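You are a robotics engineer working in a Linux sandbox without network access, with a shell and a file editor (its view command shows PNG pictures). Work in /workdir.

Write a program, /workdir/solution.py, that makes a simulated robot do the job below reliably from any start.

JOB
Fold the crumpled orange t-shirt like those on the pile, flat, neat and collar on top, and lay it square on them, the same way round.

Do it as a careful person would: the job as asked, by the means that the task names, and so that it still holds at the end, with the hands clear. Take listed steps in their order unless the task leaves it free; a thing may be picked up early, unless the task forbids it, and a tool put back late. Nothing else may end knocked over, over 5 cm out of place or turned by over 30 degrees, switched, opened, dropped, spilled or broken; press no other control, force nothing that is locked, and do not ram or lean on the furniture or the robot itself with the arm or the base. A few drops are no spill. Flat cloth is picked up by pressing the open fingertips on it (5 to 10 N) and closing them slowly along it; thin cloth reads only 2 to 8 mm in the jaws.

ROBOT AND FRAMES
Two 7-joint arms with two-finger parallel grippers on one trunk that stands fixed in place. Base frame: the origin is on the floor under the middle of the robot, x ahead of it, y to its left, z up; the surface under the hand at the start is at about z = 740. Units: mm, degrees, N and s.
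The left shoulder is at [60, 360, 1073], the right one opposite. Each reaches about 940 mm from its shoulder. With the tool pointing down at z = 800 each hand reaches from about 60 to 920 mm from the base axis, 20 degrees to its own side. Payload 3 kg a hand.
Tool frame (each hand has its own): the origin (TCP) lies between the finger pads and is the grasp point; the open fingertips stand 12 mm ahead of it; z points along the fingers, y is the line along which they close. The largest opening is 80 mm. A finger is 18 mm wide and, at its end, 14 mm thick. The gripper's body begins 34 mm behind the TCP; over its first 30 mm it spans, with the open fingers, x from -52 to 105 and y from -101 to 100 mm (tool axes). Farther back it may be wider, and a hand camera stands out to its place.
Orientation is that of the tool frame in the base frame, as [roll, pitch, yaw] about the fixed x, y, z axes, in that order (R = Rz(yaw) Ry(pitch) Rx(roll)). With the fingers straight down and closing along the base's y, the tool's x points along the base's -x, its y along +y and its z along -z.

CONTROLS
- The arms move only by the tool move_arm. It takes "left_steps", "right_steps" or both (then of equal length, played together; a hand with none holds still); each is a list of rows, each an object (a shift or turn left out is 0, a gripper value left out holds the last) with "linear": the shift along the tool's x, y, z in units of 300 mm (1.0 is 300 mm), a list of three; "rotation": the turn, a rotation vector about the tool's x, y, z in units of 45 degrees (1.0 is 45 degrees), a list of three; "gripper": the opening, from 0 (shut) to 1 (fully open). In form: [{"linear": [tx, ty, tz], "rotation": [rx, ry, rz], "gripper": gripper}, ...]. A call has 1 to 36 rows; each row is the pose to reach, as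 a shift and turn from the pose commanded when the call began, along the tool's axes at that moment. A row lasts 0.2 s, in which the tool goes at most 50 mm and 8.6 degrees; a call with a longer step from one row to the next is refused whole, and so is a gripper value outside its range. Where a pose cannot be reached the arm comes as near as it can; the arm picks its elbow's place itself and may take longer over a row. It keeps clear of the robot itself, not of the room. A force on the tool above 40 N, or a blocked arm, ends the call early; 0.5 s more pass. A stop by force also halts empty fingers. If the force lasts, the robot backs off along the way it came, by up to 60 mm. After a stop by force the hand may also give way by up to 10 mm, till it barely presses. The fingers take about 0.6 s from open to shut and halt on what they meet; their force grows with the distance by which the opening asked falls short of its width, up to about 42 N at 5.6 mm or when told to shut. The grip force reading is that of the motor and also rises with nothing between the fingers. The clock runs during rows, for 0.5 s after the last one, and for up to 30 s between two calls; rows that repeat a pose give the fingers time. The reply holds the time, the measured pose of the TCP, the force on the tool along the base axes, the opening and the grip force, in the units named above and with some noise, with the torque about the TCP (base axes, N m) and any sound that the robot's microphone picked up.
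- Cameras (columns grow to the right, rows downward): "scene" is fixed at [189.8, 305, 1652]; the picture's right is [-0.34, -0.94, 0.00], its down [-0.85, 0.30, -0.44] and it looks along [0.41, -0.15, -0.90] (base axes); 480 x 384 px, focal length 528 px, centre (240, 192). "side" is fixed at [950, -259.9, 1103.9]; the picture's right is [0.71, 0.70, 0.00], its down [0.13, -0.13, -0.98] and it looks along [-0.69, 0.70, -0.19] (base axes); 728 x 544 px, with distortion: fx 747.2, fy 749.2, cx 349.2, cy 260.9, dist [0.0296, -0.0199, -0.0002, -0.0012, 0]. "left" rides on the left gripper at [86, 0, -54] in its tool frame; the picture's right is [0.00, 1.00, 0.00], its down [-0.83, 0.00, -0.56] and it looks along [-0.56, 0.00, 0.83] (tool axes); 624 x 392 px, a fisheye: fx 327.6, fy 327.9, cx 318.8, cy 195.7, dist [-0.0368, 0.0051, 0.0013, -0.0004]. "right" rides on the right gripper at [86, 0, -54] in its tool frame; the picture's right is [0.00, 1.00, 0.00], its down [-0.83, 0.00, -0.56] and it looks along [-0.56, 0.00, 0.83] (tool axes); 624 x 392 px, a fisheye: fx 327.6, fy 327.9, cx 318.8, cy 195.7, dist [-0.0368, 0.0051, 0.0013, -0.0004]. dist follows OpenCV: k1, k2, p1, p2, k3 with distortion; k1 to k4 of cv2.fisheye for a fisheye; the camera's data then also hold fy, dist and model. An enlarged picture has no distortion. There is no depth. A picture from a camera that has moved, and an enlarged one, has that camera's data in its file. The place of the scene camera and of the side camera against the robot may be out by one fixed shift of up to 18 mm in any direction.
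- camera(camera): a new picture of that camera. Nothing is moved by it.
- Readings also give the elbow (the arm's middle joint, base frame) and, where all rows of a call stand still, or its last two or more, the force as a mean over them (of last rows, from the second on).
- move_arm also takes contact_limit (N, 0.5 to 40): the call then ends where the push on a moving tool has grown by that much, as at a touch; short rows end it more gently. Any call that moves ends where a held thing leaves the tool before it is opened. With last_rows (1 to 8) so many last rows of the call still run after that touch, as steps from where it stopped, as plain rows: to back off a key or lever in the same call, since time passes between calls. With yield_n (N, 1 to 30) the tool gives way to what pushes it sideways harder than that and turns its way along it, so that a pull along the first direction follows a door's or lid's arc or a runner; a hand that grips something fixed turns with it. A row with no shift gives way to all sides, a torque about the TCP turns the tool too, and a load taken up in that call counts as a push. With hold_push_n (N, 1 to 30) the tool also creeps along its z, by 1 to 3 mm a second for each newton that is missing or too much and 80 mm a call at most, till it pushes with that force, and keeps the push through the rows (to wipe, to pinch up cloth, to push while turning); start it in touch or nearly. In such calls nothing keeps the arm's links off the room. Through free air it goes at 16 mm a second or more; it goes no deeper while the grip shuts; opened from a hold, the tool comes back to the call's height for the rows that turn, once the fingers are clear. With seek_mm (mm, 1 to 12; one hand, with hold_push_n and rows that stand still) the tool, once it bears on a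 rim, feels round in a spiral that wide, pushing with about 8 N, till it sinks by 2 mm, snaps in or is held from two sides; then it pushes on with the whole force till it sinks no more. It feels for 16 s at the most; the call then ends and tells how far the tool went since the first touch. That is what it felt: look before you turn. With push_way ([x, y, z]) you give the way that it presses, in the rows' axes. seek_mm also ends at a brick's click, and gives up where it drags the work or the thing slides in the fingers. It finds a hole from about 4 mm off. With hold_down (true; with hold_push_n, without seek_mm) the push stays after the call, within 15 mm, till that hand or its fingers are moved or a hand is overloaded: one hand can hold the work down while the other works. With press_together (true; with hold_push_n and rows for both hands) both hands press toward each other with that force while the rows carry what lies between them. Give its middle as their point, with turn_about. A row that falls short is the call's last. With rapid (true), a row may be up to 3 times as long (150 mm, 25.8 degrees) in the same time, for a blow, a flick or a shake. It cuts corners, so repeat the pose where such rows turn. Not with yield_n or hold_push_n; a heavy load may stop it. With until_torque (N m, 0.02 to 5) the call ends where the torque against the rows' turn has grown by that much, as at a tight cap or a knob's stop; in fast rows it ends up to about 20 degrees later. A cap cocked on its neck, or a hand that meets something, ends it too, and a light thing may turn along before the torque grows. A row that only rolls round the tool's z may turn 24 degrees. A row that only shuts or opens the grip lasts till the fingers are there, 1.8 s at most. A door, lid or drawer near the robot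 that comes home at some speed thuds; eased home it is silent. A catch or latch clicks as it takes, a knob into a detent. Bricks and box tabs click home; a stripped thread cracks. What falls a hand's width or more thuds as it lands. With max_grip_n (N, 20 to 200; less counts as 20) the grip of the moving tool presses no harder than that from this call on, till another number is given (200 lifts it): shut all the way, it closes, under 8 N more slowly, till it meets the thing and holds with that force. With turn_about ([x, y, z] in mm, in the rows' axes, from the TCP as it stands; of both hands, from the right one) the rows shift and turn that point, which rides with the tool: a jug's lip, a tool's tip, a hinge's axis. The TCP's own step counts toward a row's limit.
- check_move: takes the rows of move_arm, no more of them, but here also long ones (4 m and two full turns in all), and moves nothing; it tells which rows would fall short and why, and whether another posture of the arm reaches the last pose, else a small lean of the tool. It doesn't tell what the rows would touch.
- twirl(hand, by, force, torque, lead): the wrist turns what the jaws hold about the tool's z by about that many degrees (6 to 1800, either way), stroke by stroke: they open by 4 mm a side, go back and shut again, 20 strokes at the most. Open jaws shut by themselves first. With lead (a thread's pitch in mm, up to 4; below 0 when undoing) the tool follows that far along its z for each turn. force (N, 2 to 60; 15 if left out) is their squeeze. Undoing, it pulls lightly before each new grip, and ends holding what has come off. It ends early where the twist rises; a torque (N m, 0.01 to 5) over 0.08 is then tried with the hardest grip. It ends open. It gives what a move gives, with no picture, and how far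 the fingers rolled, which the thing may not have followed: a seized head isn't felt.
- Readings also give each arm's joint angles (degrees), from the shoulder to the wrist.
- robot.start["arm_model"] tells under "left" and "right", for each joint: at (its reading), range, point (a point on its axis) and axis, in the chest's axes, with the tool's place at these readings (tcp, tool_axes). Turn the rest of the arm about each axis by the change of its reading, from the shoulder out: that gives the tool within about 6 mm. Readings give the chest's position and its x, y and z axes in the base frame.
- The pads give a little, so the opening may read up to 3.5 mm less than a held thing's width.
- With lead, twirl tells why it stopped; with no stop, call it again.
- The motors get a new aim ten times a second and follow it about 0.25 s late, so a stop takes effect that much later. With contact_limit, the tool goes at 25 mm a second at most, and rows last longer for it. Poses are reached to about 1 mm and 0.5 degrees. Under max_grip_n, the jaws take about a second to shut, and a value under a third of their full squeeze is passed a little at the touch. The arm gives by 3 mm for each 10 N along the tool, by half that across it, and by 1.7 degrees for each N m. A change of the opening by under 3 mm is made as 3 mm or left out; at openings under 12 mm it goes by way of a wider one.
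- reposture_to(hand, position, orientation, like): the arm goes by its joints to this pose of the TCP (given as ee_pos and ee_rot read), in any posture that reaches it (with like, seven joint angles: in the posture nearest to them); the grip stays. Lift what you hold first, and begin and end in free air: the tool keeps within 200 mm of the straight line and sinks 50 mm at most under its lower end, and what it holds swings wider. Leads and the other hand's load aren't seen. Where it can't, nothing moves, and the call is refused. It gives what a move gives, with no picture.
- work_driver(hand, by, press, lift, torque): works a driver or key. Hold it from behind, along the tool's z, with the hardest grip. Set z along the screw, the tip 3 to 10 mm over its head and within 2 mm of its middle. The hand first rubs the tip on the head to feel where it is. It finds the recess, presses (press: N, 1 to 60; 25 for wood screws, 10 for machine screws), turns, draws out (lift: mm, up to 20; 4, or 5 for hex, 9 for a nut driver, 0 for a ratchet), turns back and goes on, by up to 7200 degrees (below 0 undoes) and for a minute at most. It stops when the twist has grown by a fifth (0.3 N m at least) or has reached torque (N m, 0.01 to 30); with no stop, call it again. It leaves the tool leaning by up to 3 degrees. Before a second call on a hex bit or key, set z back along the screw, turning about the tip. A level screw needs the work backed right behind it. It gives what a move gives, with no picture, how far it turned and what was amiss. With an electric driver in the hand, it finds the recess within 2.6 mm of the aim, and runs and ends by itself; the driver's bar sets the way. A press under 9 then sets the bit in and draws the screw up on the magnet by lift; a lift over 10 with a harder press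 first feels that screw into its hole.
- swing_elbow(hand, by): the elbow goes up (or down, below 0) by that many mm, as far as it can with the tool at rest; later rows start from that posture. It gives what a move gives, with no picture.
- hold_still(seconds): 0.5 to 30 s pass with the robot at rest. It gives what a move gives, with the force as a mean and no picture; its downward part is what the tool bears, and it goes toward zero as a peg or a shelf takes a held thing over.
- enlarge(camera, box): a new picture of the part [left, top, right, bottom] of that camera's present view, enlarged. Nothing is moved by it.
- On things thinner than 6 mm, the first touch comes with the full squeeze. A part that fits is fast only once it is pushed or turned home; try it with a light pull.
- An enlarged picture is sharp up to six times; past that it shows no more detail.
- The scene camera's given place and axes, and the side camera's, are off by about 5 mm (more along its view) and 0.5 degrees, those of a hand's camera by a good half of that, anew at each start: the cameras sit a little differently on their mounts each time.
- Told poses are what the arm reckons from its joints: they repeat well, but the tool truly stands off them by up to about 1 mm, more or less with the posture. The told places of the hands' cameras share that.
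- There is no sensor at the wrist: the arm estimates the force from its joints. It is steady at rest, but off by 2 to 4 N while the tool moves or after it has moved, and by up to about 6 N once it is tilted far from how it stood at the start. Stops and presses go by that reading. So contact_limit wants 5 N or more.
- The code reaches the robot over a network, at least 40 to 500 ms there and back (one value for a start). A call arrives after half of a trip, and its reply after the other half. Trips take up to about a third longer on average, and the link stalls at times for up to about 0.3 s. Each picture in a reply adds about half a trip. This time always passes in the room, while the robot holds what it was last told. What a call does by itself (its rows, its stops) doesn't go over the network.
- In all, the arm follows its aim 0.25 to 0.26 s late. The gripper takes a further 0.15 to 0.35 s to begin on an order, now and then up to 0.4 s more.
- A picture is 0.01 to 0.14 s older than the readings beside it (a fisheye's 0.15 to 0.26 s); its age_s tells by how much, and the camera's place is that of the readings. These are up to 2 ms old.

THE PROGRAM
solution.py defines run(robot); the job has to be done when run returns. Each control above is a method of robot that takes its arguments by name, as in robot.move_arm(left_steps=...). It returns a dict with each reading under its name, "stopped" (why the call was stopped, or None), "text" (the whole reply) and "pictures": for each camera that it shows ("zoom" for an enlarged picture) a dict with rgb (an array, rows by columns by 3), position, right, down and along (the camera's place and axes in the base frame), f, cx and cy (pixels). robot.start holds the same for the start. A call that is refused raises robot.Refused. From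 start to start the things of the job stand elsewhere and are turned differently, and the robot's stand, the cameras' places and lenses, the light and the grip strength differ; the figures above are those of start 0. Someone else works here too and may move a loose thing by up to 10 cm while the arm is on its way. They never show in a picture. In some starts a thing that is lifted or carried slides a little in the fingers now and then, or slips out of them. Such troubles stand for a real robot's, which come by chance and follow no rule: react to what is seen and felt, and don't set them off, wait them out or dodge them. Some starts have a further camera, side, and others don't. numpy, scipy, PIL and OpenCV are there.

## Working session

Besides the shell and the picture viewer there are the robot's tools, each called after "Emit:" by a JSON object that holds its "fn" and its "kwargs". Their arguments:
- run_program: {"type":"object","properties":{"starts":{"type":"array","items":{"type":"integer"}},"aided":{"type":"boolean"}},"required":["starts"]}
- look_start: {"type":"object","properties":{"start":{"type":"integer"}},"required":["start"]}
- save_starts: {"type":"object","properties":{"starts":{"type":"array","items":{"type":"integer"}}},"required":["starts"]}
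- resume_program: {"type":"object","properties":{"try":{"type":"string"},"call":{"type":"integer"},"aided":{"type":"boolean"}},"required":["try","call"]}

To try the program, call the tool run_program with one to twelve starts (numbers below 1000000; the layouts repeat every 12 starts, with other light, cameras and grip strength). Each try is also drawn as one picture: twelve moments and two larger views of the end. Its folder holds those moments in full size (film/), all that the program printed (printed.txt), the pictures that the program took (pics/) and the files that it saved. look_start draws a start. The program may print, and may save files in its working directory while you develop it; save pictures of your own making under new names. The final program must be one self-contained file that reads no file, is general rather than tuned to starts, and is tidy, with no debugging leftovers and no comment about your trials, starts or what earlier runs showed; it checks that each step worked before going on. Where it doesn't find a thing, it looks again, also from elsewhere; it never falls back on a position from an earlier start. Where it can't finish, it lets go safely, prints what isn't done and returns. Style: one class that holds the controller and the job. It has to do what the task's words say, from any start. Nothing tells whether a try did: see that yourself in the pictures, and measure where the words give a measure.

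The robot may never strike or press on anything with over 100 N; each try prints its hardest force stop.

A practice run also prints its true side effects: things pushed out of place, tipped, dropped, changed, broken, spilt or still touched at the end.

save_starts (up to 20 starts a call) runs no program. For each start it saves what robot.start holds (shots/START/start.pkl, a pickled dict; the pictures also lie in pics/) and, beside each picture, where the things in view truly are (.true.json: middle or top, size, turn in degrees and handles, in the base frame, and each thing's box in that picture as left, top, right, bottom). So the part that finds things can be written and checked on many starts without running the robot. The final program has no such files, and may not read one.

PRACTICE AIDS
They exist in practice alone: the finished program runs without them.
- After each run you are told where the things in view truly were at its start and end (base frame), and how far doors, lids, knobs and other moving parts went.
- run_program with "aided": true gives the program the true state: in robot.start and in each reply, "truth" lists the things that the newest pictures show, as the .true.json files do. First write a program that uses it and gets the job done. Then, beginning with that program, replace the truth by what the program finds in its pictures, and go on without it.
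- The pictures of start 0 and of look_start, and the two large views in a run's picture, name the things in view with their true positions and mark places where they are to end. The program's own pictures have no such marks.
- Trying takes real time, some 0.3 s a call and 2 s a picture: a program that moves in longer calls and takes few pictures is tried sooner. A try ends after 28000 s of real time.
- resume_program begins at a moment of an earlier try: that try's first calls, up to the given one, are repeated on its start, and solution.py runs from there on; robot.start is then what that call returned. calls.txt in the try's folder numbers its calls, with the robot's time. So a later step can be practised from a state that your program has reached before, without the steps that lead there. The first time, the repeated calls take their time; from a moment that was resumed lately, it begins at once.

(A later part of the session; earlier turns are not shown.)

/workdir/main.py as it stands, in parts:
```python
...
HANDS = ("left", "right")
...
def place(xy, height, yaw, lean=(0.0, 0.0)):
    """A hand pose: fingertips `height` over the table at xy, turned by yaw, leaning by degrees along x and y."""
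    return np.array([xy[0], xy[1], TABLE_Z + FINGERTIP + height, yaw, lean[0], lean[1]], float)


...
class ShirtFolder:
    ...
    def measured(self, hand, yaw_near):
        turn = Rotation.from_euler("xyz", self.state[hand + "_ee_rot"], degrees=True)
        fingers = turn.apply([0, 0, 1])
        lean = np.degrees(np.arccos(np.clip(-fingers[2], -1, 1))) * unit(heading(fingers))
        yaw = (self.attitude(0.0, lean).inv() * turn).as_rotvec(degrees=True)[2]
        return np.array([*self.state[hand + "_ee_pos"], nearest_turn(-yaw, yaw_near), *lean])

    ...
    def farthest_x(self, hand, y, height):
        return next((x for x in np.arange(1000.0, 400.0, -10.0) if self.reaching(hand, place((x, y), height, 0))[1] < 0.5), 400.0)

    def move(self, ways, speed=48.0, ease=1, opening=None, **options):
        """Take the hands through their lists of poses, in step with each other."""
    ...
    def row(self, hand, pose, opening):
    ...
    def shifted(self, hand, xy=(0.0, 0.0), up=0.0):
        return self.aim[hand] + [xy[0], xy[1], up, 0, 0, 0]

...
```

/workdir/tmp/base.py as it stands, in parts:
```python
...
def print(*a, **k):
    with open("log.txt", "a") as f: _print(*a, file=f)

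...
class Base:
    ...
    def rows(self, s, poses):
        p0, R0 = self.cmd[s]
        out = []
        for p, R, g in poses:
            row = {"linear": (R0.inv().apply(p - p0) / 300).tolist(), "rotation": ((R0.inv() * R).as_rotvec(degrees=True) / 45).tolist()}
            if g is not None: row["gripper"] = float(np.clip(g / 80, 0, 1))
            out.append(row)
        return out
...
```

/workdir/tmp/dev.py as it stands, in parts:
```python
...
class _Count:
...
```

View /workdir/tmp/c.png

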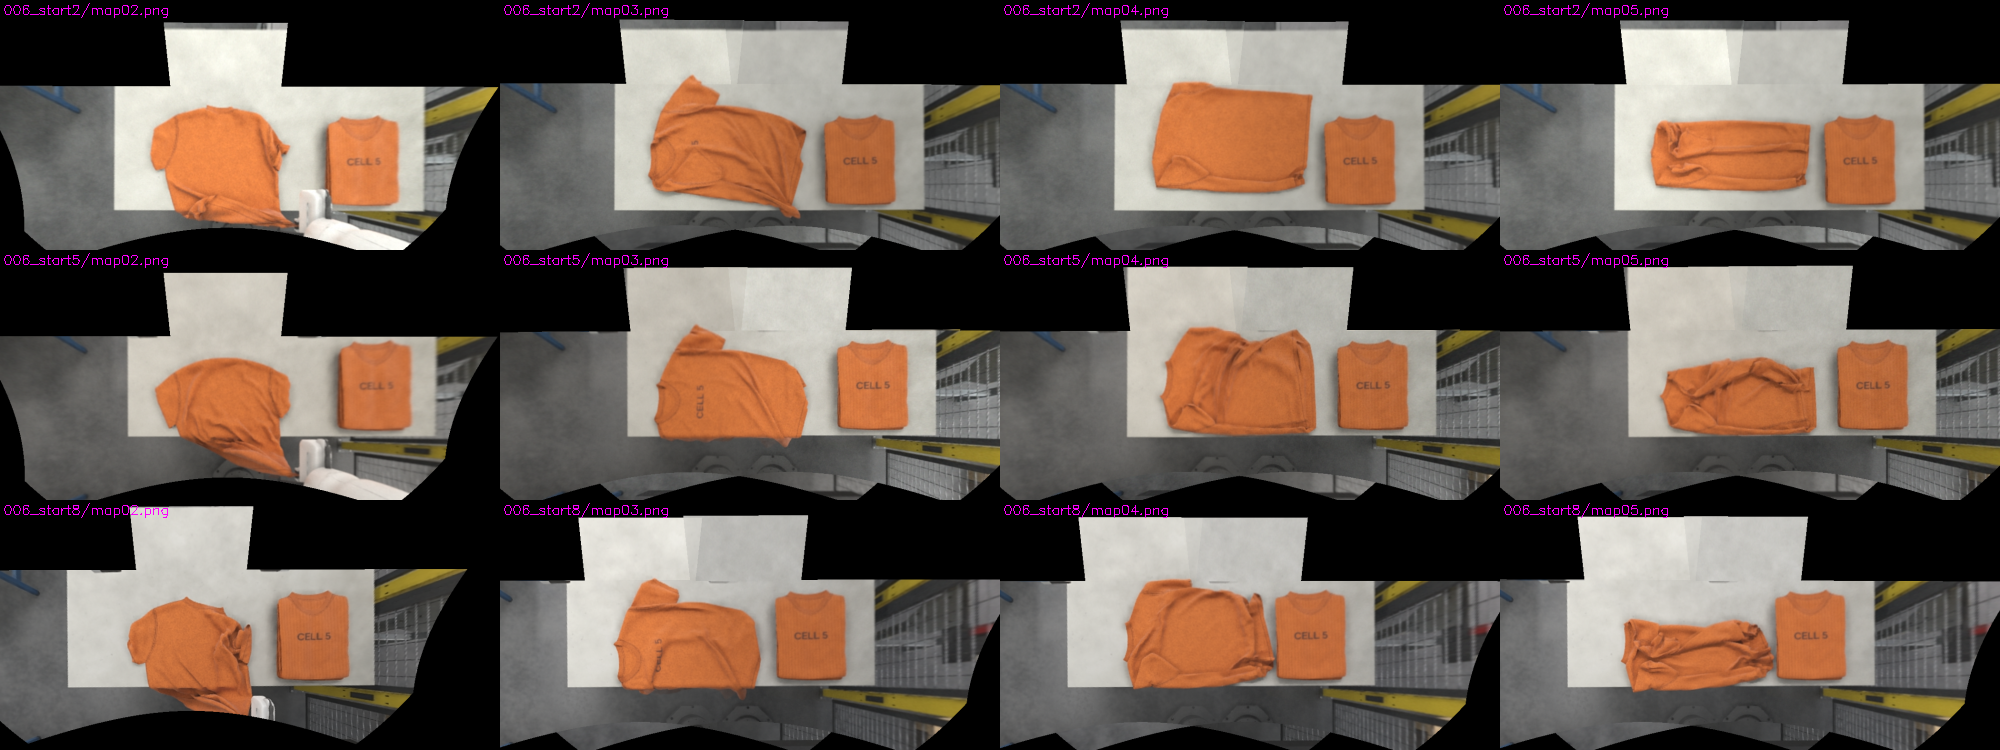

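View /workdir/runs/006_start2/film.png

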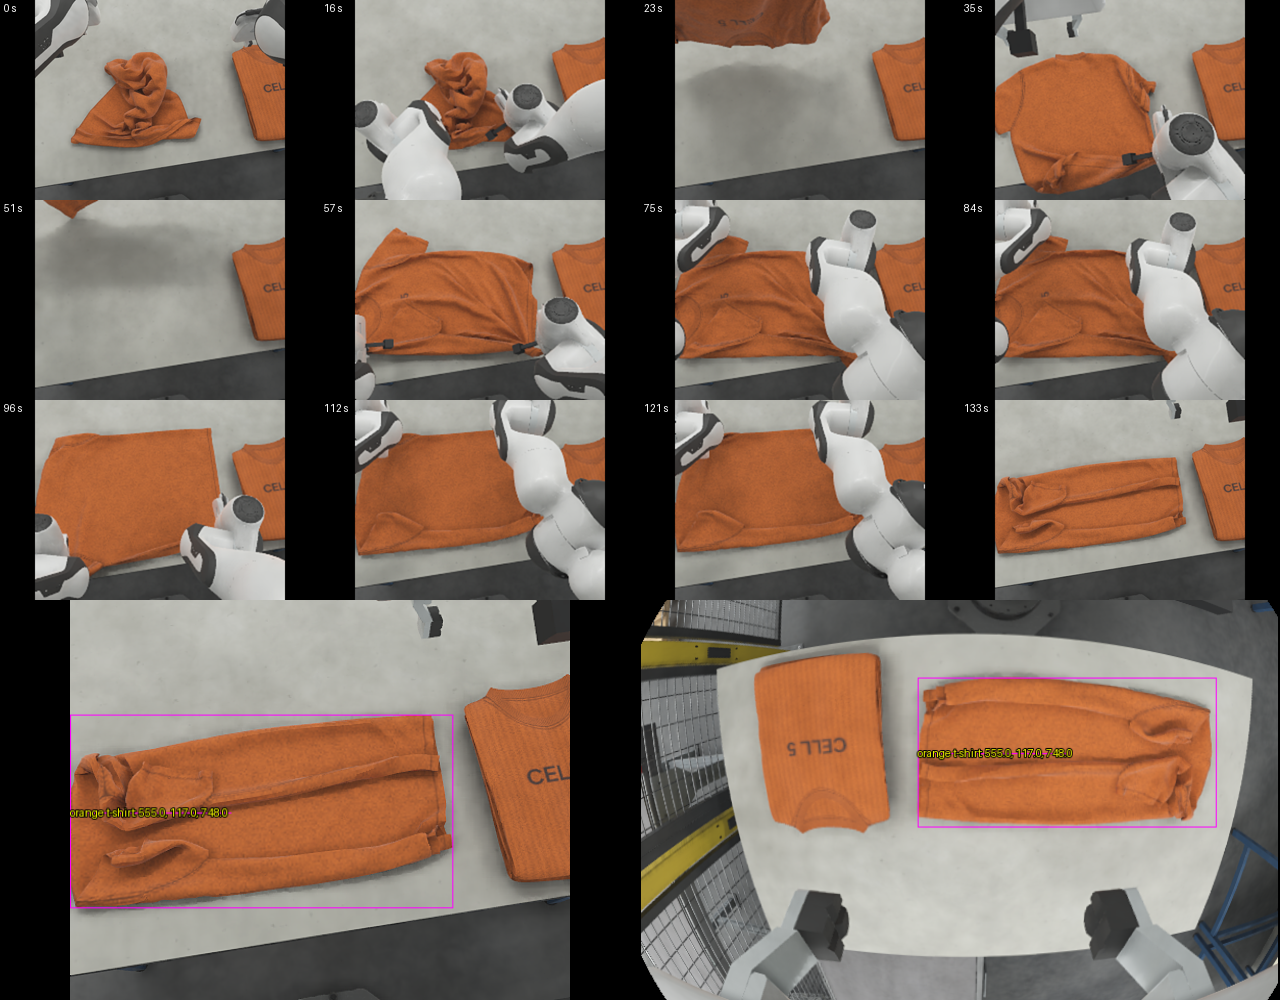

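```bash
cd /workdir && cat > tmp/maps.py <<'E'
import sys, cv2, numpy as np
# usage: maps.py COLS files...   crops around the shirt with a grid
cols=int(sys.argv[1]); fs=sys.argv[2:]
Z=1.0 if cols>=4 else 1.3 if cols==3 else 1.8
ims=[]
for f in fs:
    a=cv2.imread(f,-1); m=a[...,3]==255; im=a[...,:3].copy()
    r,c=np.nonzero(m); c0=int(np.clip((c.min()+c.max())//2-225,0,im.shape[1]-480)); r0=90
    im=cv2.resize(im[r0:510,c0:c0+480],None,fx=Z,fy=Z,interpolation=cv2.INTER_CUBIC)
    for x in range(200,1100,100):
        rr=int(((1200-x)/2-r0)*Z); cv2.putText(im,str(x),(0,rr+4),0,0.35,(255,0,0),1)
        for y in range(-1000,1100,100):
            cc=int(((1050-y)/2-c0)*Z); cv2.drawMarker(im,(cc,rr),(255,80,0),cv2.MARKER_CROSS,5,1)
            if x==1000: cv2.putText(im,str(y),(cc-10,30),0,0.35,(255,0,0),1)
    cv2.putText(im,f.replace('runs/','').replace('.png',''),(3,im.shape[0]-5),0,0.5,(255,0,255),1); ims.append(im)
while len(ims)%cols: ims.append(ims[0]*0)
cv2.imwrite('tmp/c.png',np.vstack([np.hstack(ims[i:i+cols]) for i in range(0,len(ims),cols)]))
E
python tmp/maps.py 4 runs/006_start{2,5,8}/map0[2-5].png runs/006_start{0,11}/map0[12].png; cat runs/006_start0/log.txt | cut -c1-260; tail -12 runs/006_start11/log.txt; grep -A1 -E "#(18|19|29|30) " runs/006_start2/log.txt
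```

```text
  #1 t=2.0 (1) l[450, 415, 1291] F[2, -1, 0] o80.1 r[450, -86, 1292] F[0, -1, 0] o80.1
table 270.0 922.0 -380.0
pile [477. -95.] 0.0 (354.0, 282.0)
work [432.4 116. ]
map 1 after call 3
tips {'left': (array([308.2, 580.7]), 122.65073467803069), 'right': (array([359.4, 203. ]), -56.47421742860422)}
  #4 t=8.5 (8) l[308, 581, 781] F[2, -1, 0] o55.9 r[359, 204, 782] F[0, 0, -1] o55.9
  #5 t=11.8 (22) l[308, 581, 753] F[2, -1, 2] o55.9 r[359, 204, 754] F[-1, 0, 3] o55.9
  #6 t=14.6 (37) l[308, 581, 753] F[0, -1, 6] o26.4 r[360, 203, 754] F[-1, 1, 3] o27.9
  #7 t=17.0 (53) l[308, 580, 753] F[0, -1, 3] o4.4 r[360, 203, 754] F[-1, 0, 4] o4.4
  #8 t=21.3 (85) l[585, 668, 1304] F[0, -5, -1] o4.4 r[580, 223, 1297] F[0, 2, -2] o4.4
      T [[584, 193, 1281], [577, 688, 1298], [602, 711, 774], [612, 219, 780]] [572.0, 487.0, 742.0]
  #9 t=23.9 (101) l[576, 671, 1299] F[2, -5, 0] o4.4 r[591, 220, 1316] F[-1, 3, -2] o4.4
      T [[596, 191, 1299], [568, 691, 1293], [533, 654, 765], [541, 182, 805]] [623.0, 430.0, 742.0]
  #10 t=25.4 (109) l[576, 672, 1298] F[1, -2, 0] o40.5 r[594, 217, 1317] F[-2, -1, -2] o4.4
      T [[598, 189, 1300], [593, 306, 922], [506, 399, 751], [584, 101, 821]] [648.0, 241.0, 755.0]
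  #11 t=27.2 (119) l[577, 672, 1378] F[1, -1, 0] o40.5 r[594, 217, 1317] F[-2, -1, -2] o4.4
      T [[598, 189, 1300], [613, 325, 923], [506, 400, 750], [538, 160, 806]] [647.0, 243.0, 754.0]
  #12 t=30.9 (137) l[426, 427, 1292] F[0, -2, 1] o80.1 r[594, 217, 1317] F[-2, 0, -2] o4.4
      T [[598, 189, 1300], [610, 326, 923], [506, 400, 750], [540, 160, 806]] [647.0, 243.0, 754.0]
map 2 after call 13
shoulder [750.  60.] 795.0 -386.0
  #14 t=35.6 (163) l[507, 336, 1178] F[0, -3, 1] o40.0 r[594, 217, 1317] F[-1, 0, -1] o4.4
      T [[598, 189, 1300], [610, 326, 923], [506, 400, 750], [540, 160, 806]] [647.0, 243.0, 754.0]
  #15 t=36.9 (170) l[507, 336, 1178] F[0, -2, 1] o40.0 r[594, 217, 1317] F[0, 0, -1] o4.4
      T [[598, 189, 1300], [610, 326, 923], [506, 400, 750], [541, 160, 806]] [647.0, 243.0, 754.0]
  #16 t=38.5 (176) l[507, 335, 1176] F[-1, -2, 2] o20.1 r[594, 217, 1317] F[0, 0, -2] o4.4
      T [[598, 189, 1300], [610, 326, 923], [506, 400, 750], [540, 160, 806]] [647.0, 243.0, 754.0]
  #17 t=40.0 (182) l[507, 335, 1176] F[-1, -2, 2] o0.0 r[594, 217, 1317] F[0, 0, -2] o4.4
      T [[598, 189, 1300], [610, 326, 923], [506, 400, 750], [540, 160, 806]] [647.0, 243.0, 754.0]
  #13 t=36.9 (187) l[465, 78, 1292] F[-1, 0, -1] o80.1 r[310, -126, 960] F[1, 0, 1] o4.8
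      T [[310, -162, 955], [349, 147, 763], [591, 301, 741], [581, -145, 758]] [694.0, 8.0, 746.0]
map 2 after call 14
shoulder [ 556. -154.] 503.9 -254.0
  #15 t=40.0 (204) l[528, -82, 977] F[-1, 0, 0] o40.0 r[310, -126, 960] F[0, -1, 0] o4.8
      T [[311, -162, 955], [349, 147, 763], [591, 301, 741], [581, -145, 758]] [694.0, 8.0, 746.0]
  #16 t=41.2 (210) l[529, -81, 973] F[0, 0, 2] o40.0 r[310, -126, 960] F[0, -1, 0] o4.8
      T [[311, -162, 955], [349, 147, 763], [591, 301, 741], [581, -145, 758]] [694.0, 8.0, 746.0]
  #17 t=42.5 (215) l[530, -82, 971] F[-1, 0, 2] o20.1 r[310, -126, 960] F[0, 0, 0] o4.8
      T [[311, -162, 955], [349, 147, 763], [591, 301, 741], [581, -145, 758]] [694.0, 8.0, 746.0]
  #18 t=43.5 (219) l[530, -82, 971] F[-1, 0, 1] o0.0 r[310, -126, 960] F[0, -1, 0] o4.8
      T [[311, -162, 955], [349, 147, 763], [591, 301, 741], [581, -145, 758]] [694.0, 8.0, 746.0]
  #18 t=50.9 (250) l[960, 358, 1256] F[0, 1, 1] o3.3 r[925, -203, 1346] F[-1, 2, -2] o4.1
      T [[936, -230, 1338], [916, -213, 950], [931, 278, 773], [1015, 245, 1103]] [981.0, 403.0, 1125.0]
  #19 t=56.9 (278) l[417, 357, 788] F[1, 2, 1] o3.3 r[331, -203, 814] F[0, -1, -1] o4.1
      T [[330, -232, 809], [649, -229, 759], [867, 269, 741], [570, 244, 753]] [521.0, 413.0, 749.0]
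--
  #29 t=89.8 (392) l[924, 298, 1384] F[2, 0, -1] o3.0 r[945, -200, 1303] F[-1, 2, -2] o2.6
      T [[962, -264, 867], [969, -220, 1309], [951, 313, 1384], [875, 261, 741]] [924.0, 375.0, 1035.0]
  #30 t=96.4 (425) l[308, 298, 811] F[2, 2, 0] o2.6 r[384, -200, 787] F[0, 0, -1] o2.6
      T [[792, -262, 742], [400, -221, 770], [312, 316, 788], [757, 263, 741]] [604.0, 393.0, 742.0]
```

View /workdir/tmp/c.png

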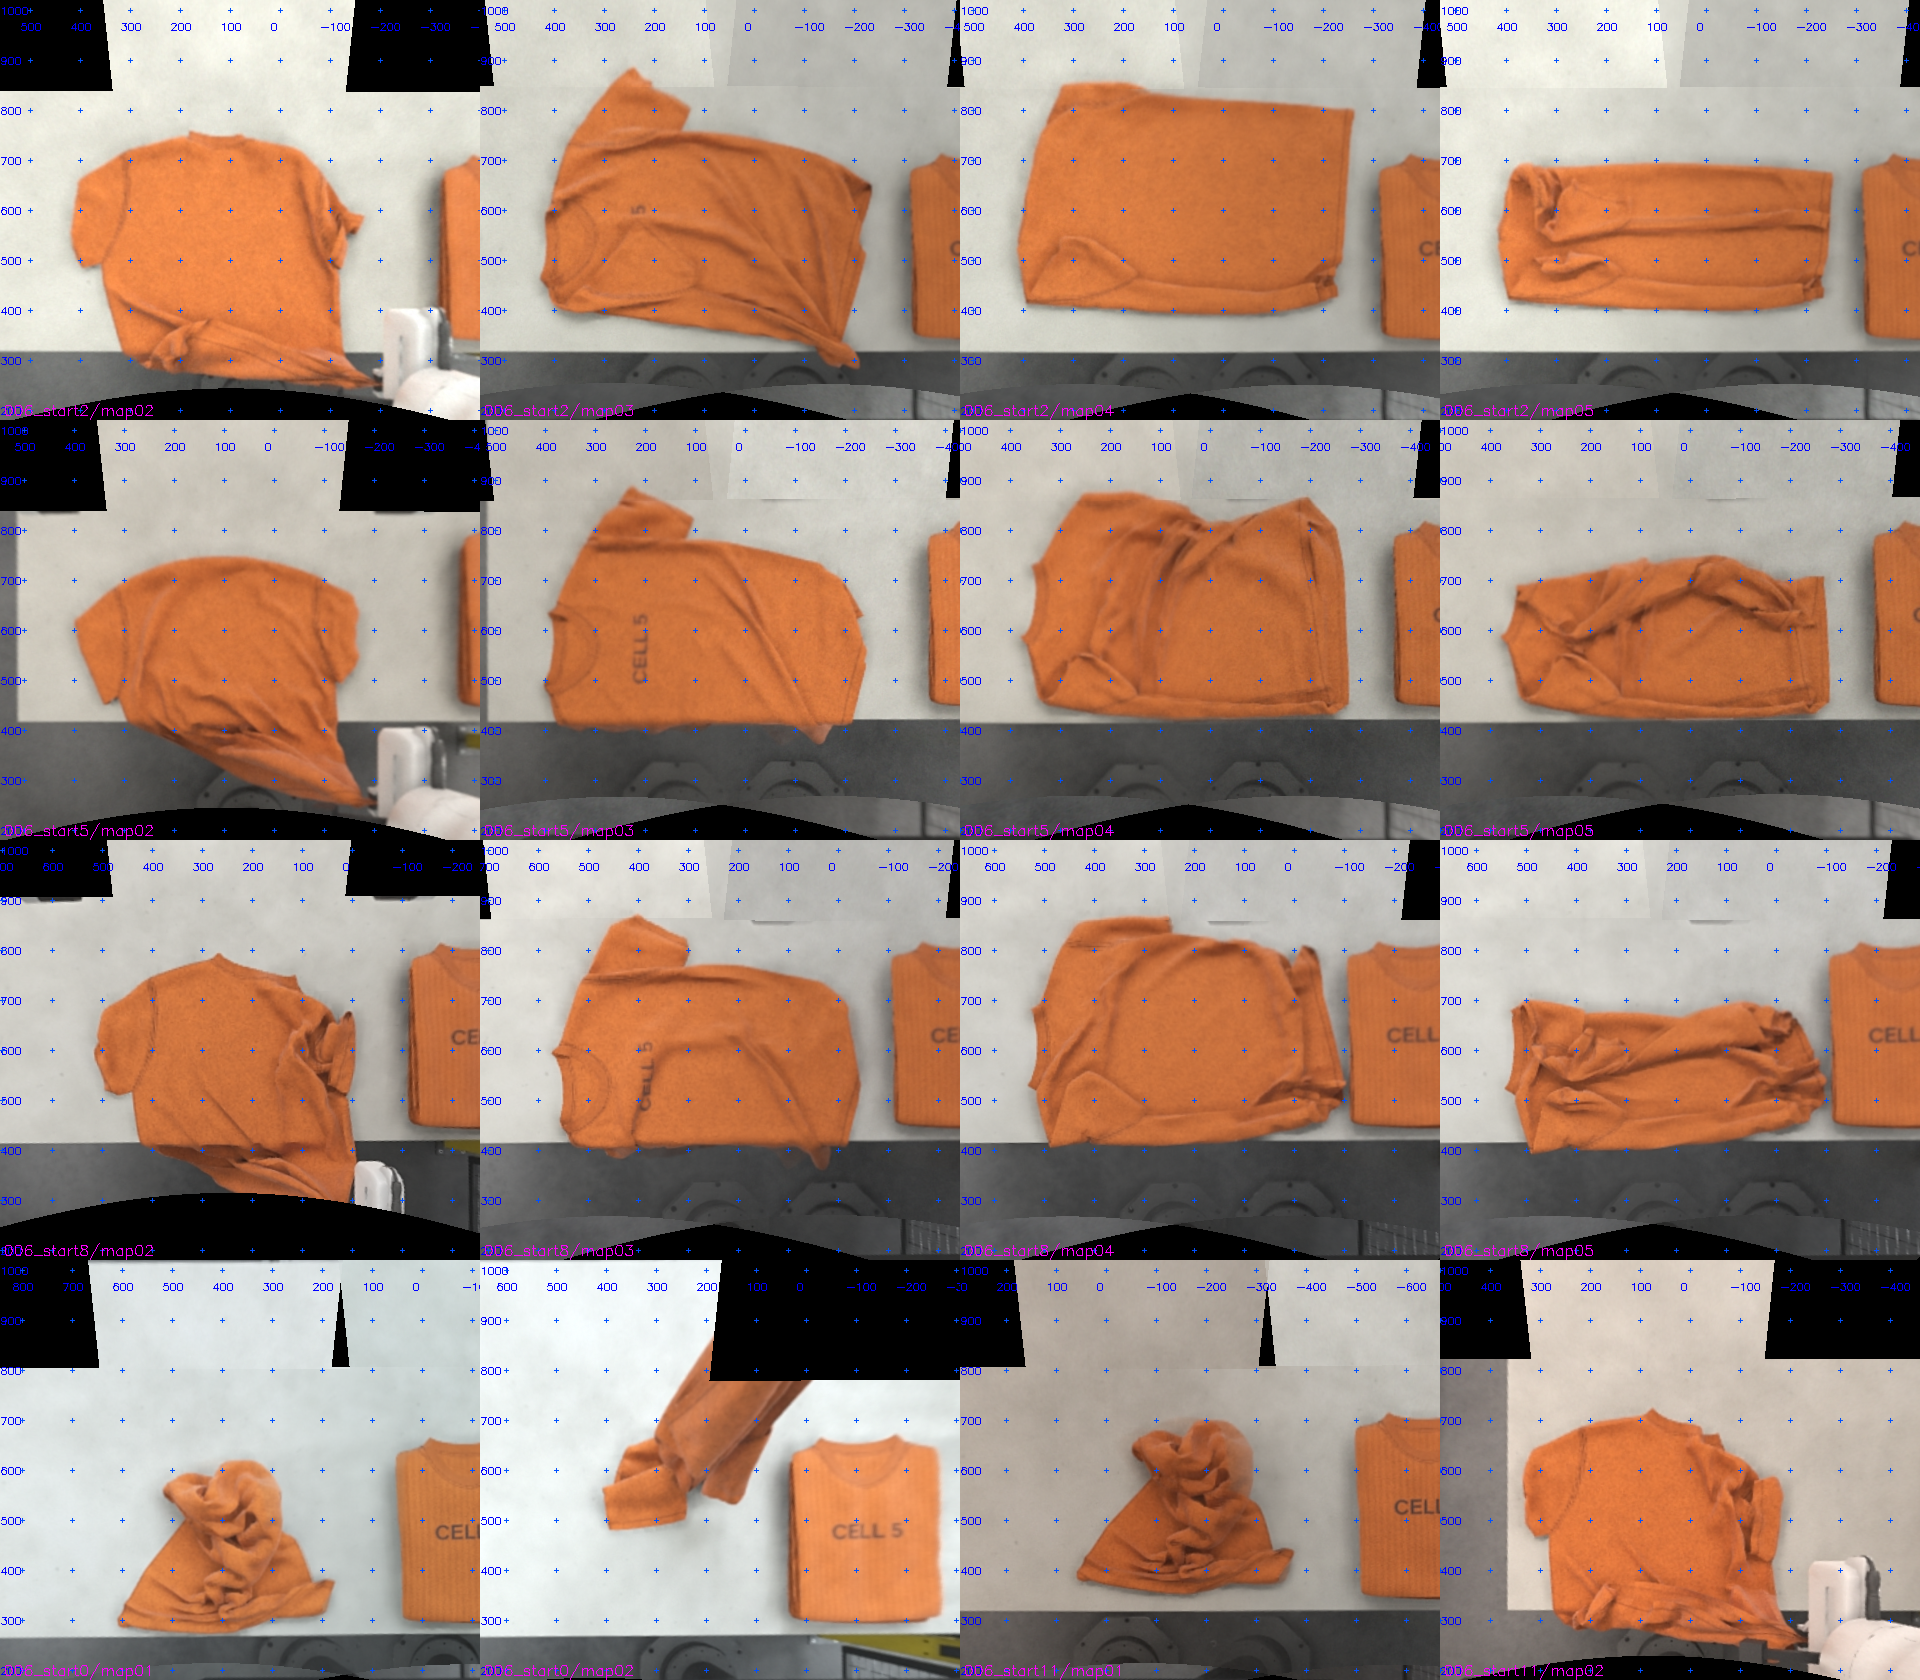

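```bash
cd /workdir && ls runs/006_start0 runs/006_start0/pics; cut -c1-300 runs/006_start0/calls.txt | head -20; python - <<'E'
import pickle,numpy as np
for i in range(20):
    s=pickle.load(open(f'shots/{i}/start.pkl','rb'))
    p=s['pictures']
    print(i, np.round(p['scene']['position']), np.round(p['side']['position']) if 'side' in p else None, np.round(p['side']['along'],2) if 'side' in p else None)
s=pickle.load(open(f'shots/0/start.pkl','rb'))
print(s['arm_model'])
E
```

```text
runs/006_start0:
calls.txt
film
film.png
log.txt
map01.png
map02.png
pics
printed.txt
solution.py

runs/006_start0/pics:
000_left.json
000_left.png
000_right.json
000_right.png
000_scene.json
000_scene.png
000_side.json
000_side.png
002_left.json
002_left.png
003_right.json
003_right.png
017_left.json
017_left.png
1 2.0 s move_arm
2 2.3 s camera
3 2.9 s camera
4 8.5 s move_arm
5 11.8 s move_arm
6 14.6 s move_arm
7 17.0 s move_arm
8 21.3 s move_arm
9 23.9 s move_arm
10 25.4 s move_arm
11 27.2 s move_arm
12 30.9 s move_arm
13 31.3 s camera
14 35.6 s move_arm
15 36.9 s move_arm
16 38.5 s move_arm
17 40.0 s move_arm
0 [ 190.  305. 1652.] [ 950. -260. 1104.] [-0.69  0.7  -0.19]
1 [ 279. -149. 1673.] [ 181.  602. 1059.] [ 0.44 -0.89 -0.14]
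2 [ 238.   27. 1649.] [  36. -603. 1179.] [ 0.64  0.72 -0.27]
3 [ 749.  -46. 1617.] [ 195. -539. 1196.] [ 0.51  0.81 -0.29]
4 [ 425.  -44. 1705.] [1206. -190. 1238.] [-0.87  0.29 -0.4 ]
5 [ 634.   -5. 1642.] [1027. -597. 1123.] [-0.69  0.67 -0.26]
6 [ 823.  -97. 1614.] [1116.  319. 1198.] [-0.83 -0.42 -0.37]
7 [ 231.  169. 1648.] [1166. -126. 1148.] [-0.95  0.14 -0.28]
8 [ 798.  204. 1640.] [1101. -240. 1206.] [-0.79  0.49 -0.37]
9 [ 203. -100. 1631.] [ 134.  628. 1159.] [ 0.43 -0.86 -0.28]
10 [ 299.  242. 1641.] [1091.  333. 1089.] [-0.97 -0.08 -0.21]
11 [ 198. -272. 1630.] [1145. -546. 1048.] [-0.88  0.45 -0.13]
12 [ 278.  146. 1612.] [1417.  296. 1157.] [-0.98 -0.06 -0.21]
13 [ 548. -123. 1687.] [1175. -322. 1152.] [-0.89  0.35 -0.28]
14 [ 613.  -88. 1595.] [1424.  -38. 1222.] [-0.95 -0.   -0.3 ]
15 [ 730.  -76. 1570.] [1143.  228. 1213.] [-0.88 -0.17 -0.44]
16 [ 323. -143. 1627.] [1124.  488. 1047.] [-0.81 -0.56 -0.15]
17 [ 613. -102. 1604.] [ 178. -606. 1158.] [ 0.6   0.75 -0.27]
18 [ 321.   69. 1600.] [  94. -584. 1230.] [ 0.68  0.65 -0.35]
19 [ 467.   -0. 1660.] [1072.  160. 1213.] [-0.9  -0.15 -0.4 ]
{'left': {'at': [-21.95, -19.91, 1.17, 145.37, 0.63, 54.91, -20.81], 'range': [[-164.0, 164.0], [-99.0, 99.0], [-164.0, 164.0], [6.0, 174.0], [-164.0, 164.0], [-33.0, 179.0], [-209.0, 119.0]], 'point': [[60.0, 360.0, 0.0], [60.0, 360.0, 0.0], [-39.8, 319.8, 297.1], [32.8, 347.2, 325.2], [369.4, 476.5, 169.6], [369.4, 476.5, 169.6], [450.9, 507.9, 62.0]], 'axis': [[0.0, 0.0, -1.0], [-0.3737, 0.9275, 0.0], [0.3158, 0.1273, -0.9403], [-0.3558, 0.9345, 0.007], [-0.7597, -0.2936, 0.5802], [-0.3618, 0.9323, -0.002], [0.0055, 0.0042, 1.0]], 'slides': [False, False, False, False, False, False, False], 'tcp': [450.3, 507.5, -38.0], 'tool_axes': [[-1.0, -0.0069, 0.0055], [-0.0069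, 1.0, -0.0042], [-0.0055, -0.0042, -1.0]]}, 'right': {'at': [32.4, 14.53, 4.88, 94.12, -1.37, 71.45, 37.53], 'range': [[-164.0, 164.0], [-99.0, 99.0], [-164.0, 164.0], [6.0, 174.0], [-164.0, 164.0], [-33.0, 179.0], [-209.0, 119.0]], 'point': [[60.0, -360.0, 0.0], [60.0, -360.0, 0.0], [126.9, -317.5, 305.9], [190.3, -269.0, 285.3], [500.9, -32.7, 241.0], [500.9, -32.7, 241.0], [570.7, 20.8, 134.0]], 'axis': [[0.0, 0.0, 1.0], [-0.5359, 0.8443, 0.0], [0.2118, 0.1344, 0.968], [-0.6034, 0.7972, 0.0213], [0.7516, 0.5774, -0.3188], [-0.6096, 0.7927, -0.0013], [0.0001, -0.0015, -1.0]], 'slides': [False, False, False, False, False, False, False], 'tcp': [570.7, 20.7, 34.0], 'tool_axes': [[-1.0, -0.0005, -0.0001], [-0.0005, 1.0, -0.0015], [0.0001, -0.0015, -1.0]]}}
```

```bash
cd /workdir && cat > tmp/e5.py <<'E'

class E5(Dev):
    def play(self, rows, opening=None, **options):
        steps = {hand + "_steps": [self.row(hand, pose, opening) for pose in poses[:36]] for hand, poses in rows.items()}
        with open("log.txt","a") as f:
            for h in rows: print(h, np.round(rows[h]), file=f)
            print(self.robot.check_move(**steps)["text"], file=f)
        r = super().play(rows, opening, **options)
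        with open("log.txt","a") as f: print(self.state["text"], file=f)
        return r
def run(robot):
    s = E5(_Count(robot))
    s.aim = {"left": s.measured("left", 120), "right": s.measured("right", -60)}
    y=446; span=450
    ys = {"left": y + span / 2, "right": y - span / 2}
    x = min(s.farthest_x("right", ys["right"], 700) - 10, 60 + np.sqrt(770 ** 2 - (y - 220 - 360) ** 2) + 50)
    yaw = {"left": 90, "right": -90}
    s.move({hand: [s.shifted(hand, up=100), place((x - 80, ys[hand]), 560, yaw[hand]), place((x, ys[hand]), 690, yaw[hand])] for hand in HANDS}, ease=5)
    robot.camera(camera="side")
E
cat main.py tmp/dev.py tmp/e5.py > solution.py
```

```text
(no output)
```

Emit:
{"fn": "resume_program", "kwargs": {"try": "006_start0", "call": 7, "aided": true}}

```text
start 0: the program ran to its end; ended at 24 s after 3 calls; force stops 0; side effects: shirt is still touched; picture: runs/007_start0/film.png
truly, at the start (base frame, mm): orange t-shirt middle [465.0, 389.0, 768.0], its own corners (two of the hem, then the upper outer ends) [[378.0, 175.0, 745.0], [296.0, 610.0, 742.0], [575.0, 418.0, 745.0], [549.0, 347.0, 741.0]], the middle of its top edge [528.0, 412.0, 779.0], 27% lying open; folded orange t-shirt middle [480.0, -94.0, 769.0], turned -89.0 degrees; folded orange t-shirt middle [486.0, -102.0, 749.0], turned -91.0 degrees
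truly, at the end (base frame, mm): orange t-shirt middle [671.0, 440.0, 1123.0], its own corners (two of the hem, then the upper outer ends) [[682.0, 204.0, 1415.0], [665.0, 690.0, 1439.0], [675.0, 687.0, 909.0], [709.0, 209.0, 932.0]], the middle of its top edge [668.0, 426.0, 817.0], 8% lying open
```

```bash
cd /workdir && cat runs/007_start0/log.txt | cut -c1-250; ls runs/007_start0/pics
```

```text
left [[ 3.080e+02  5.800e+02  7.630e+02  1.230e+02 -2.000e+00 -1.000e+00]
 [ 3.080e+02  5.800e+02  7.820e+02  1.230e+02 -3.000e+00 -3.000e+00]
 [ 3.080e+02  5.800e+02  8.100e+02  1.230e+02 -5.000e+00 -4.000e+00]
 [ 3.080e+02  5.800e+02  8.480e+02  1.230e+02 -5.000e+00 -5.000e+00]
 [ 3.300e+02  5.870e+02  8.880e+02  1.200e+02 -1.000e+00 -1.000e+00]
 [ 3.540e+02  5.950e+02  9.280e+02  1.170e+02 -0.000e+00 -0.000e+00]
 [ 3.790e+02  6.030e+02  9.680e+02  1.140e+02 -0.000e+00 -0.000e+00]
 [ 4.030e+02  6.110e+02  1.008e+03  1.120e+02 -0.000e+00 -0.000e+00]
 [ 4.280e+02  6.190e+02  1.048e+03  1.090e+02 -0.000e+00 -0.000e+00]
 [ 4.520e+02  6.270e+02  1.087e+03  1.060e+02 -0.000e+00 -0.000e+00]
 [ 4.760e+02  6.340e+02  1.127e+03  1.030e+02 -0.000e+00 -0.000e+00]
 [ 5.010e+02  6.420e+02  1.167e+03  1.000e+02 -0.000e+00 -0.000e+00]
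 [ 5.230e+02  6.500e+02  1.203e+03  9.800e+01 -0.000e+00 -0.000e+00]
 [ 5.450e+02  6.560e+02  1.238e+03  9.500e+01 -0.000e+00 -0.000e+00]
 [ 5.650e+02  6.630e+02  1.272e+03  9.300e+01 -0.000e+00 -0.000e+00]
 [ 5.850e+02  6.690e+02  1.303e+03  9.100e+01 -0.000e+00 -0.000e+00]
 [ 6.030e+02  6.710e+02  1.333e+03  9.000e+01  1.000e+00  1.000e+00]
 [ 6.190e+02  6.710e+02  1.360e+03  9.000e+01  8.000e+00  4.000e+00]
 [ 6.350e+02  6.710e+02  1.386e+03  9.000e+01  1.400e+01  8.000e+00]
 [ 6.490e+02  6.710e+02  1.408e+03  9.000e+01  2.000e+01  1.000e+01]
 [ 6.590e+02  6.710e+02  1.424e+03  9.000e+01  2.400e+01  1.200e+01]
 [ 6.650e+02  6.710e+02  1.433e+03  9.000e+01  2.600e+01  1.300e+01]
 [ 6.680e+02  6.710e+02  1.439e+03  9.000e+01  2.700e+01  1.400e+01]
 [ 6.700e+02  6.710e+02  1.442e+03  9.000e+01  2.800e+01  1.400e+01]]
right [[ 3.600e+02  2.030e+02  7.630e+02 -5.600e+01  0.000e+00 -0.000e+00]
 [ 3.600e+02  2.030e+02  7.820e+02 -5.600e+01  0.000e+00 -0.000e+00]
 [ 3.600e+02  2.030e+02  8.110e+02 -5.600e+01  0.000e+00 -0.000e+00]
 [ 3.600e+02  2.030e+02  8.490e+02 -5.600e+01  0.000e+00 -0.000e+00]
 [ 3.780e+02  2.040e+02  8.890e+02 -5.900e+01  0.000e+00 -0.000e+00]
 [ 3.980e+02  2.060e+02  9.290e+02 -6.200e+01  0.000e+00 -0.000e+00]
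 [ 4.180e+02  2.080e+02  9.690e+02 -6.500e+01  0.000e+00 -0.000e+00]
 [ 4.380e+02  2.090e+02  1.008e+03 -6.800e+01  0.000e+00 -0.000e+00]
 [ 4.580e+02  2.110e+02  1.048e+03 -7.100e+01  0.000e+00 -0.000e+00]
 [ 4.780e+02  2.120e+02  1.088e+03 -7.400e+01  0.000e+00 -0.000e+00]
 [ 4.970e+02  2.140e+02  1.128e+03 -7.600e+01  0.000e+00 -0.000e+00]
 [ 5.170e+02  2.150e+02  1.167e+03 -7.900e+01  1.000e+00  1.000e+00]
 [ 5.360e+02  2.170e+02  1.203e+03 -8.200e+01  5.000e+00  7.000e+00]
 [ 5.530e+02  2.180e+02  1.238e+03 -8.500e+01  1.000e+01  1.200e+01]
 [ 5.700e+02  2.190e+02  1.272e+03 -8.700e+01  1.500e+01  1.700e+01]
 [ 5.860e+02  2.210e+02  1.303e+03 -8.900e+01  2.000e+01  2.200e+01]
 [ 6.030e+02  2.210e+02  1.333e+03 -9.000e+01  2.500e+01  2.700e+01]
 [ 6.190e+02  2.210e+02  1.360e+03 -9.000e+01  3.000e+01  3.200e+01]
 [ 6.350e+02  2.210e+02  1.386e+03 -9.000e+01  3.600e+01  3.600e+01]
 [ 6.490e+02  2.210e+02  1.408e+03 -9.000e+01  4.200e+01  4.100e+01]
 [ 6.590e+02  2.210e+02  1.424e+03 -9.000e+01  4.600e+01  4.500e+01]
 [ 6.650e+02  2.210e+02  1.433e+03 -9.000e+01  5.000e+01  4.800e+01]
 [ 6.680e+02  2.210e+02  1.439e+03 -9.000e+01  5.200e+01  5.000e+01]
 [ 6.700e+02  2.210e+02  1.442e+03 -9.000e+01  5.300e+01  5.100e+01]]
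every row is in reach
  #2 t=23.3 (75) l[669, 669, 1443] F[0, -4, 1] o4.2 r[668, 223, 1438] F[-2, 4, -2] o4.4
time: 23.3
left_ee_pos: [668.9, 668.8, 1443.4]
left_ee_rot: [-151.4, 13.5, -86.6]
left_contact_force: [0.1, -4.0, 1.1]
left_moment: [-0.28, 0.19, 0.04]
left_opening: 4.2
left_gripper_force: 41.4
left_joint angles: [-38.9, 19.8, 18.9, 47.1, -8.3, 82.5, 65.8]
left_elbow: [217.0, 453.0, 1344.1]
right_ee_pos: [668.1, 222.7, 1438.1]
right_ee_rot: [112.9, -41.1, 118.3]
right_contact_force: [-1.7, 4.2, -1.8]
right_moment: [0.03, -0.08, 0.13]
right_opening: 4.4
right_gripper_force: 42.0
right_joint angles: [73.5, 62.8, -101.3, 42.9, 102.7, 47.7, 110.6]
right_elbow: [214.9, -121.0, 1232.2]
left joints allow a turn about the tool's z of: [280.0, -50.0]
right joints allow a turn about the tool's z of: [0.0, -320.0]
chest position: [0.1, 0.1, 1073.1]
chest axes: [[1.0, 0.0, 0.0001], [0.0, 1.0, 0.0], [-0.0001, 0.0, 1.0]]
014_side.json
014_side.png
```

View /workdir/runs/007_start0/film.png

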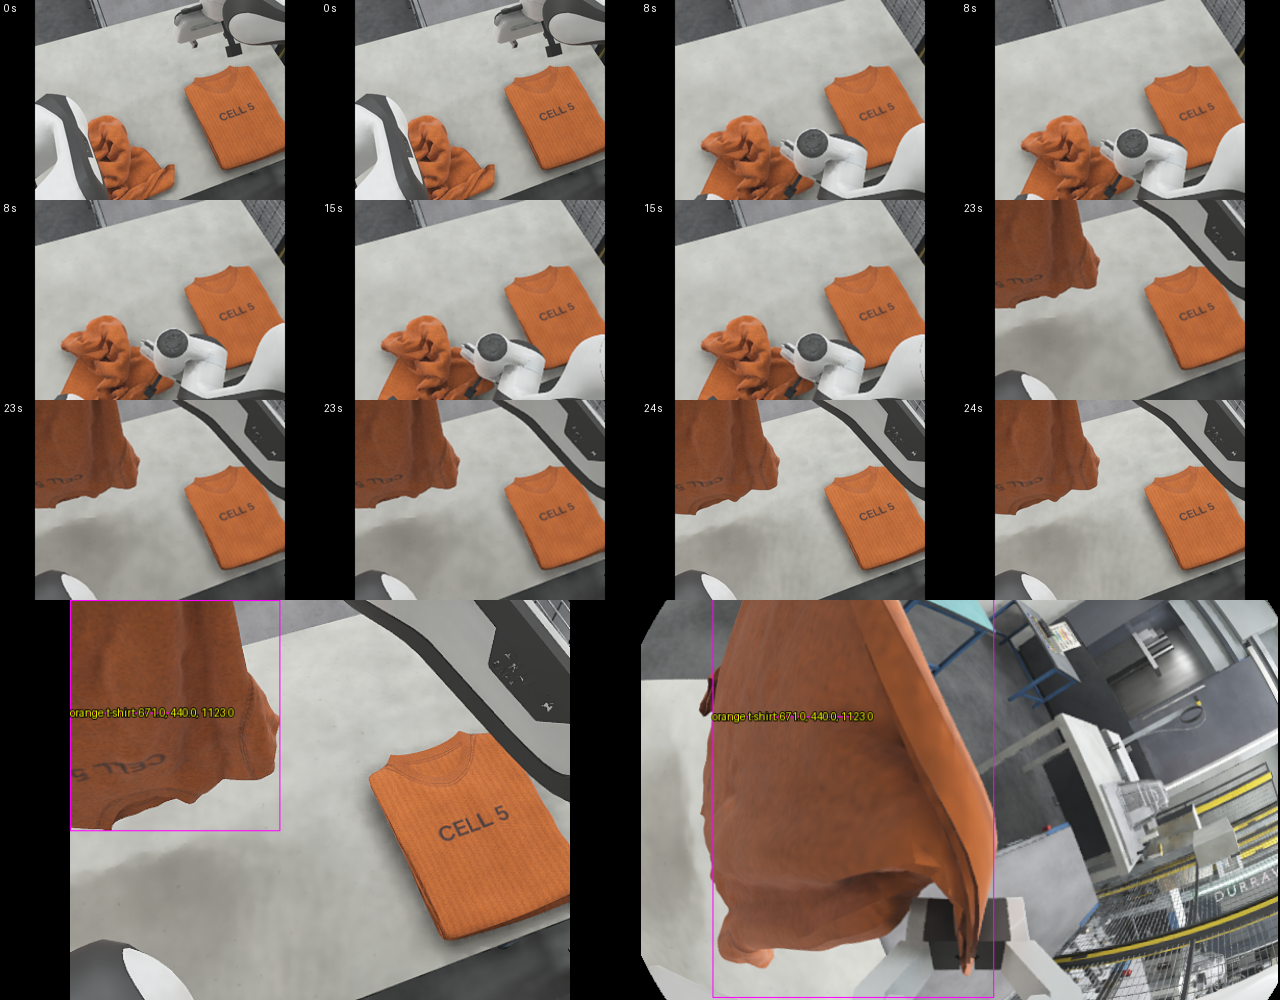

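View /workdir/runs/007_start0/pics/014_side.png

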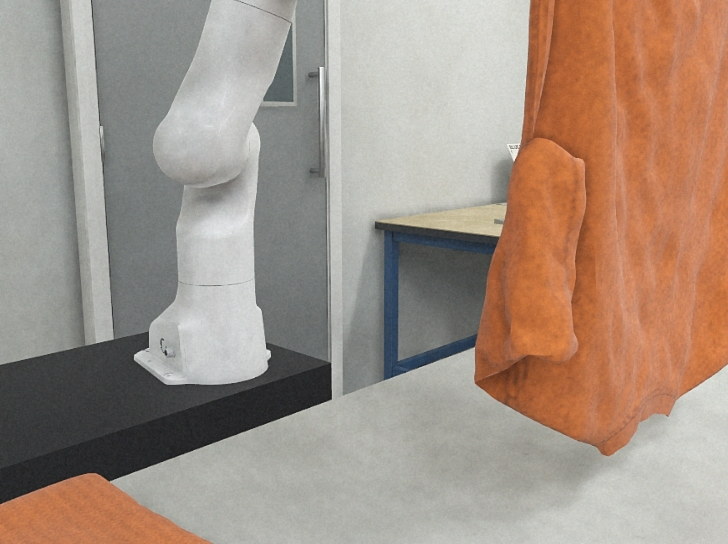

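```bash
cd /workdir && grep -A1 -E "#(8|9|10|17|18|19|20) " runs/006_start{2,5,8}/log.txt | cut -c1-220
```

```text
runs/006_start2/log.txt:  #8 t=23.2 (92) l[726, 344, 1443] F[1, -2, 1] o5.2 r[728, -104, 1441] F[0, 4, -2] o4.1
runs/006_start2/log.txt-      T [[735, -131, 1428], [725, 369, 1434], [738, 346, 905], [751, -136, 925]] [749.0, 117.0, 809.0]
runs/006_start2/log.txt:  #9 t=28.6 (123) l[309, 344, 944] F[1, -1, 0] o4.8 r[311, -103, 946] F[0, 2, -1] o4.1
runs/006_start2/log.txt-      T [[311, -133, 937], [300, 367, 941], [623, 361, 741], [569, -150, 746]] [750.0, 111.0, 742.0]
runs/006_start2/log.txt:  #10 t=30.0 (132) l[310, 345, 945] F[1, 2, 1] o40.0 r[310, -105, 944] F[-1, 0, -1] o4.1
runs/006_start2/log.txt-      T [[310, -134, 936], [321, 182, 768], [615, 361, 741], [569, -150, 746]] [750.0, 111.0, 742.0]
--
runs/006_start2/log.txt:  #17 t=44.6 (216) l[694, -24, 755] F[0, 3, 5] o3.7 r[310, -105, 944] F[0, 0, -1] o4.1
runs/006_start2/log.txt-      T [[310, -134, 936], [321, 180, 768], [615, 361, 741], [568, -151, 746]] [753.0, 100.0, 742.0]
runs/006_start2/log.txt:  #18 t=50.9 (250) l[960, 358, 1256] F[0, 1, 1] o3.3 r[925, -203, 1346] F[-1, 2, -2] o4.1
runs/006_start2/log.txt-      T [[936, -230, 1338], [916, -213, 950], [931, 278, 773], [1015, 245, 1103]] [981.0, 403.0, 1125.0]
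runs/006_start2/log.txt:  #19 t=56.9 (278) l[417, 357, 788] F[1, 2, 1] o3.3 r[331, -203, 814] F[0, -1, -1] o4.1
runs/006_start2/log.txt-      T [[330, -232, 809], [649, -229, 759], [867, 269, 741], [570, 244, 753]] [521.0, 413.0, 749.0]
runs/006_start2/log.txt:  #20 t=58.6 (286) l[418, 357, 787] F[1, 2, 1] o40.3 r[331, -203, 814] F[0, -1, -1] o40.0
runs/006_start2/log.txt-  #21 t=63.8 (298) l[391, 357, 867] F[2, 2, 0] o40.3 r[305, -203, 894] F[0, -2, -1] o40.0
--
runs/006_start5/log.txt:  #8 t=15.5 (46) l[551, 157, 755] F[-1, 1, 5] o4.8 r[544, -224, 754] F[1, 2, 4] o4.8
runs/006_start5/log.txt:  #9 t=20.6 (84) l[726, 344, 1441] F[-2, -1, -3] o4.5 r[726, -101, 1441] F[-1, 4, -1] o4.5
runs/006_start5/log.txt-      T [[731, -129, 1430], [729, 372, 1436], [733, 355, 906], [769, -109, 917]] [741.0, 121.0, 809.0]
runs/006_start5/log.txt:  #10 t=25.6 (112) l[309, 343, 944] F[4, -3, 2] o4.5 r[310, -105, 944] F[0, 4, 0] o4.5
runs/006_start5/log.txt-      T [[309, -134, 939], [308, 371, 940], [637, 358, 741], [615, -111, 741]] [736.0, 117.0, 742.0]
--
runs/006_start5/log.txt:  #17 t=44.1 (212) l[654, -131, 755] F[0, 2, 6] o20.4 r[310, -106, 944] F[1, 2, 0] o4.5
runs/006_start5/log.txt-      T [[310, -135, 939], [276, 41, 544], [601, 353, 741], [614, -121, 741]] [737.0, 120.0, 744.0]
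runs/006_start5/log.txt:  #18 t=49.7 (239) l[654, -131, 755] F[0, 2, 6] o3.9 r[310, -106, 944] F[1, 2, 0] o4.5
runs/006_start5/log.txt-      T [[310, -135, 939], [275, 41, 544], [601, 353, 741], [613, -124, 741]] [736.0, 115.0, 744.0]
runs/006_start5/log.txt:  #19 t=56.6 (275) l[934, 302, 1364] F[2, 2, -5] o3.9 r[935, -216, 1347] F[-1, 1, 0] o4.2
runs/006_start5/log.txt-      T [[941, -245, 1342], [882, -234, 957], [905, 234, 767], [970, 264, 1325]] [952.0, 384.0, 1107.0]
runs/006_start5/log.txt:  #20 t=62.7 (311) l[325, 300, 792] F[1, -3, 2] o3.6 r[342, -220, 787] F[1, 1, 0] o4.2
runs/006_start5/log.txt-      T [[342, -249, 788], [622, -211, 742], [863, 245, 742], [356, 263, 758]] [558.0, 388.0, 742.0]
--
runs/006_start8/log.txt:  #8 t=17.2 (56) l[512, 396, 754] F[-2, 1, 3] o4.9 r[567, 21, 755] F[1, 0, 5] o5.2
runs/006_start8/log.txt:  #9 t=22.9 (101) l[799, 492, 1443] F[2, -5, -2] o4.4 r[796, 46, 1442] F[4, 2, -1] o4.9
runs/006_start8/log.txt-      T [[809, 20, 1418], [801, 512, 1429], [827, 463, 909], [869, 49, 1027]] [848.0, 156.0, 878.0]
runs/006_start8/log.txt:  #10 t=28.4 (139) l[309, 494, 871] F[0, -2, 1] o4.4 r[309, 46, 872] F[1, 2, 1] o4.7
runs/006_start8/log.txt-      T [[304, 9, 868], [296, 511, 859], [698, 473, 741], [672, 7, 749]] [775.0, 171.0, 743.0]
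--
runs/006_start8/log.txt:  #17 t=43.3 (220) l[628, 24, 758] F[0, 1, 6] o19.0 r[309, 45, 870] F[2, 0, 0] o4.7
runs/006_start8/log.txt-      T [[304, 8, 867], [289, 275, 513], [639, 476, 741], [668, 8, 744]] [766.0, 191.0, 743.0]
runs/006_start8/log.txt:  #18 t=45.4 (232) l[628, 24, 758] F[-1, 0, 6] o6.8 r[309, 45, 870] F[2, 0, 0] o4.7
runs/006_start8/log.txt-      T [[304, 8, 867], [289, 275, 513], [639, 476, 741], [668, 23, 749]] [765.0, 191.0, 744.0]
runs/006_start8/log.txt:  #19 t=52.4 (273) l[936, 442, 1356] F[1, -2, -2] o6.5 r[872, -27, 1348] F[3, -1, 0] o4.4
runs/006_start8/log.txt-      T [[882, -60, 1335], [807, -17, 974], [923, 438, 780], [957, 483, 1354]] [970.0, 522.0, 1145.0]
runs/006_start8/log.txt:  #20 t=59.2 (313) l[332, 444, 789] F[2, -1, -2] o5.5 r[342, -29, 786] F[2, -1, 1] o4.4
runs/006_start8/log.txt-      T [[341, -65, 784], [625, 5, 741], [851, 430, 741], [336, 481, 763]] [520.0, 542.0, 742.0]
```

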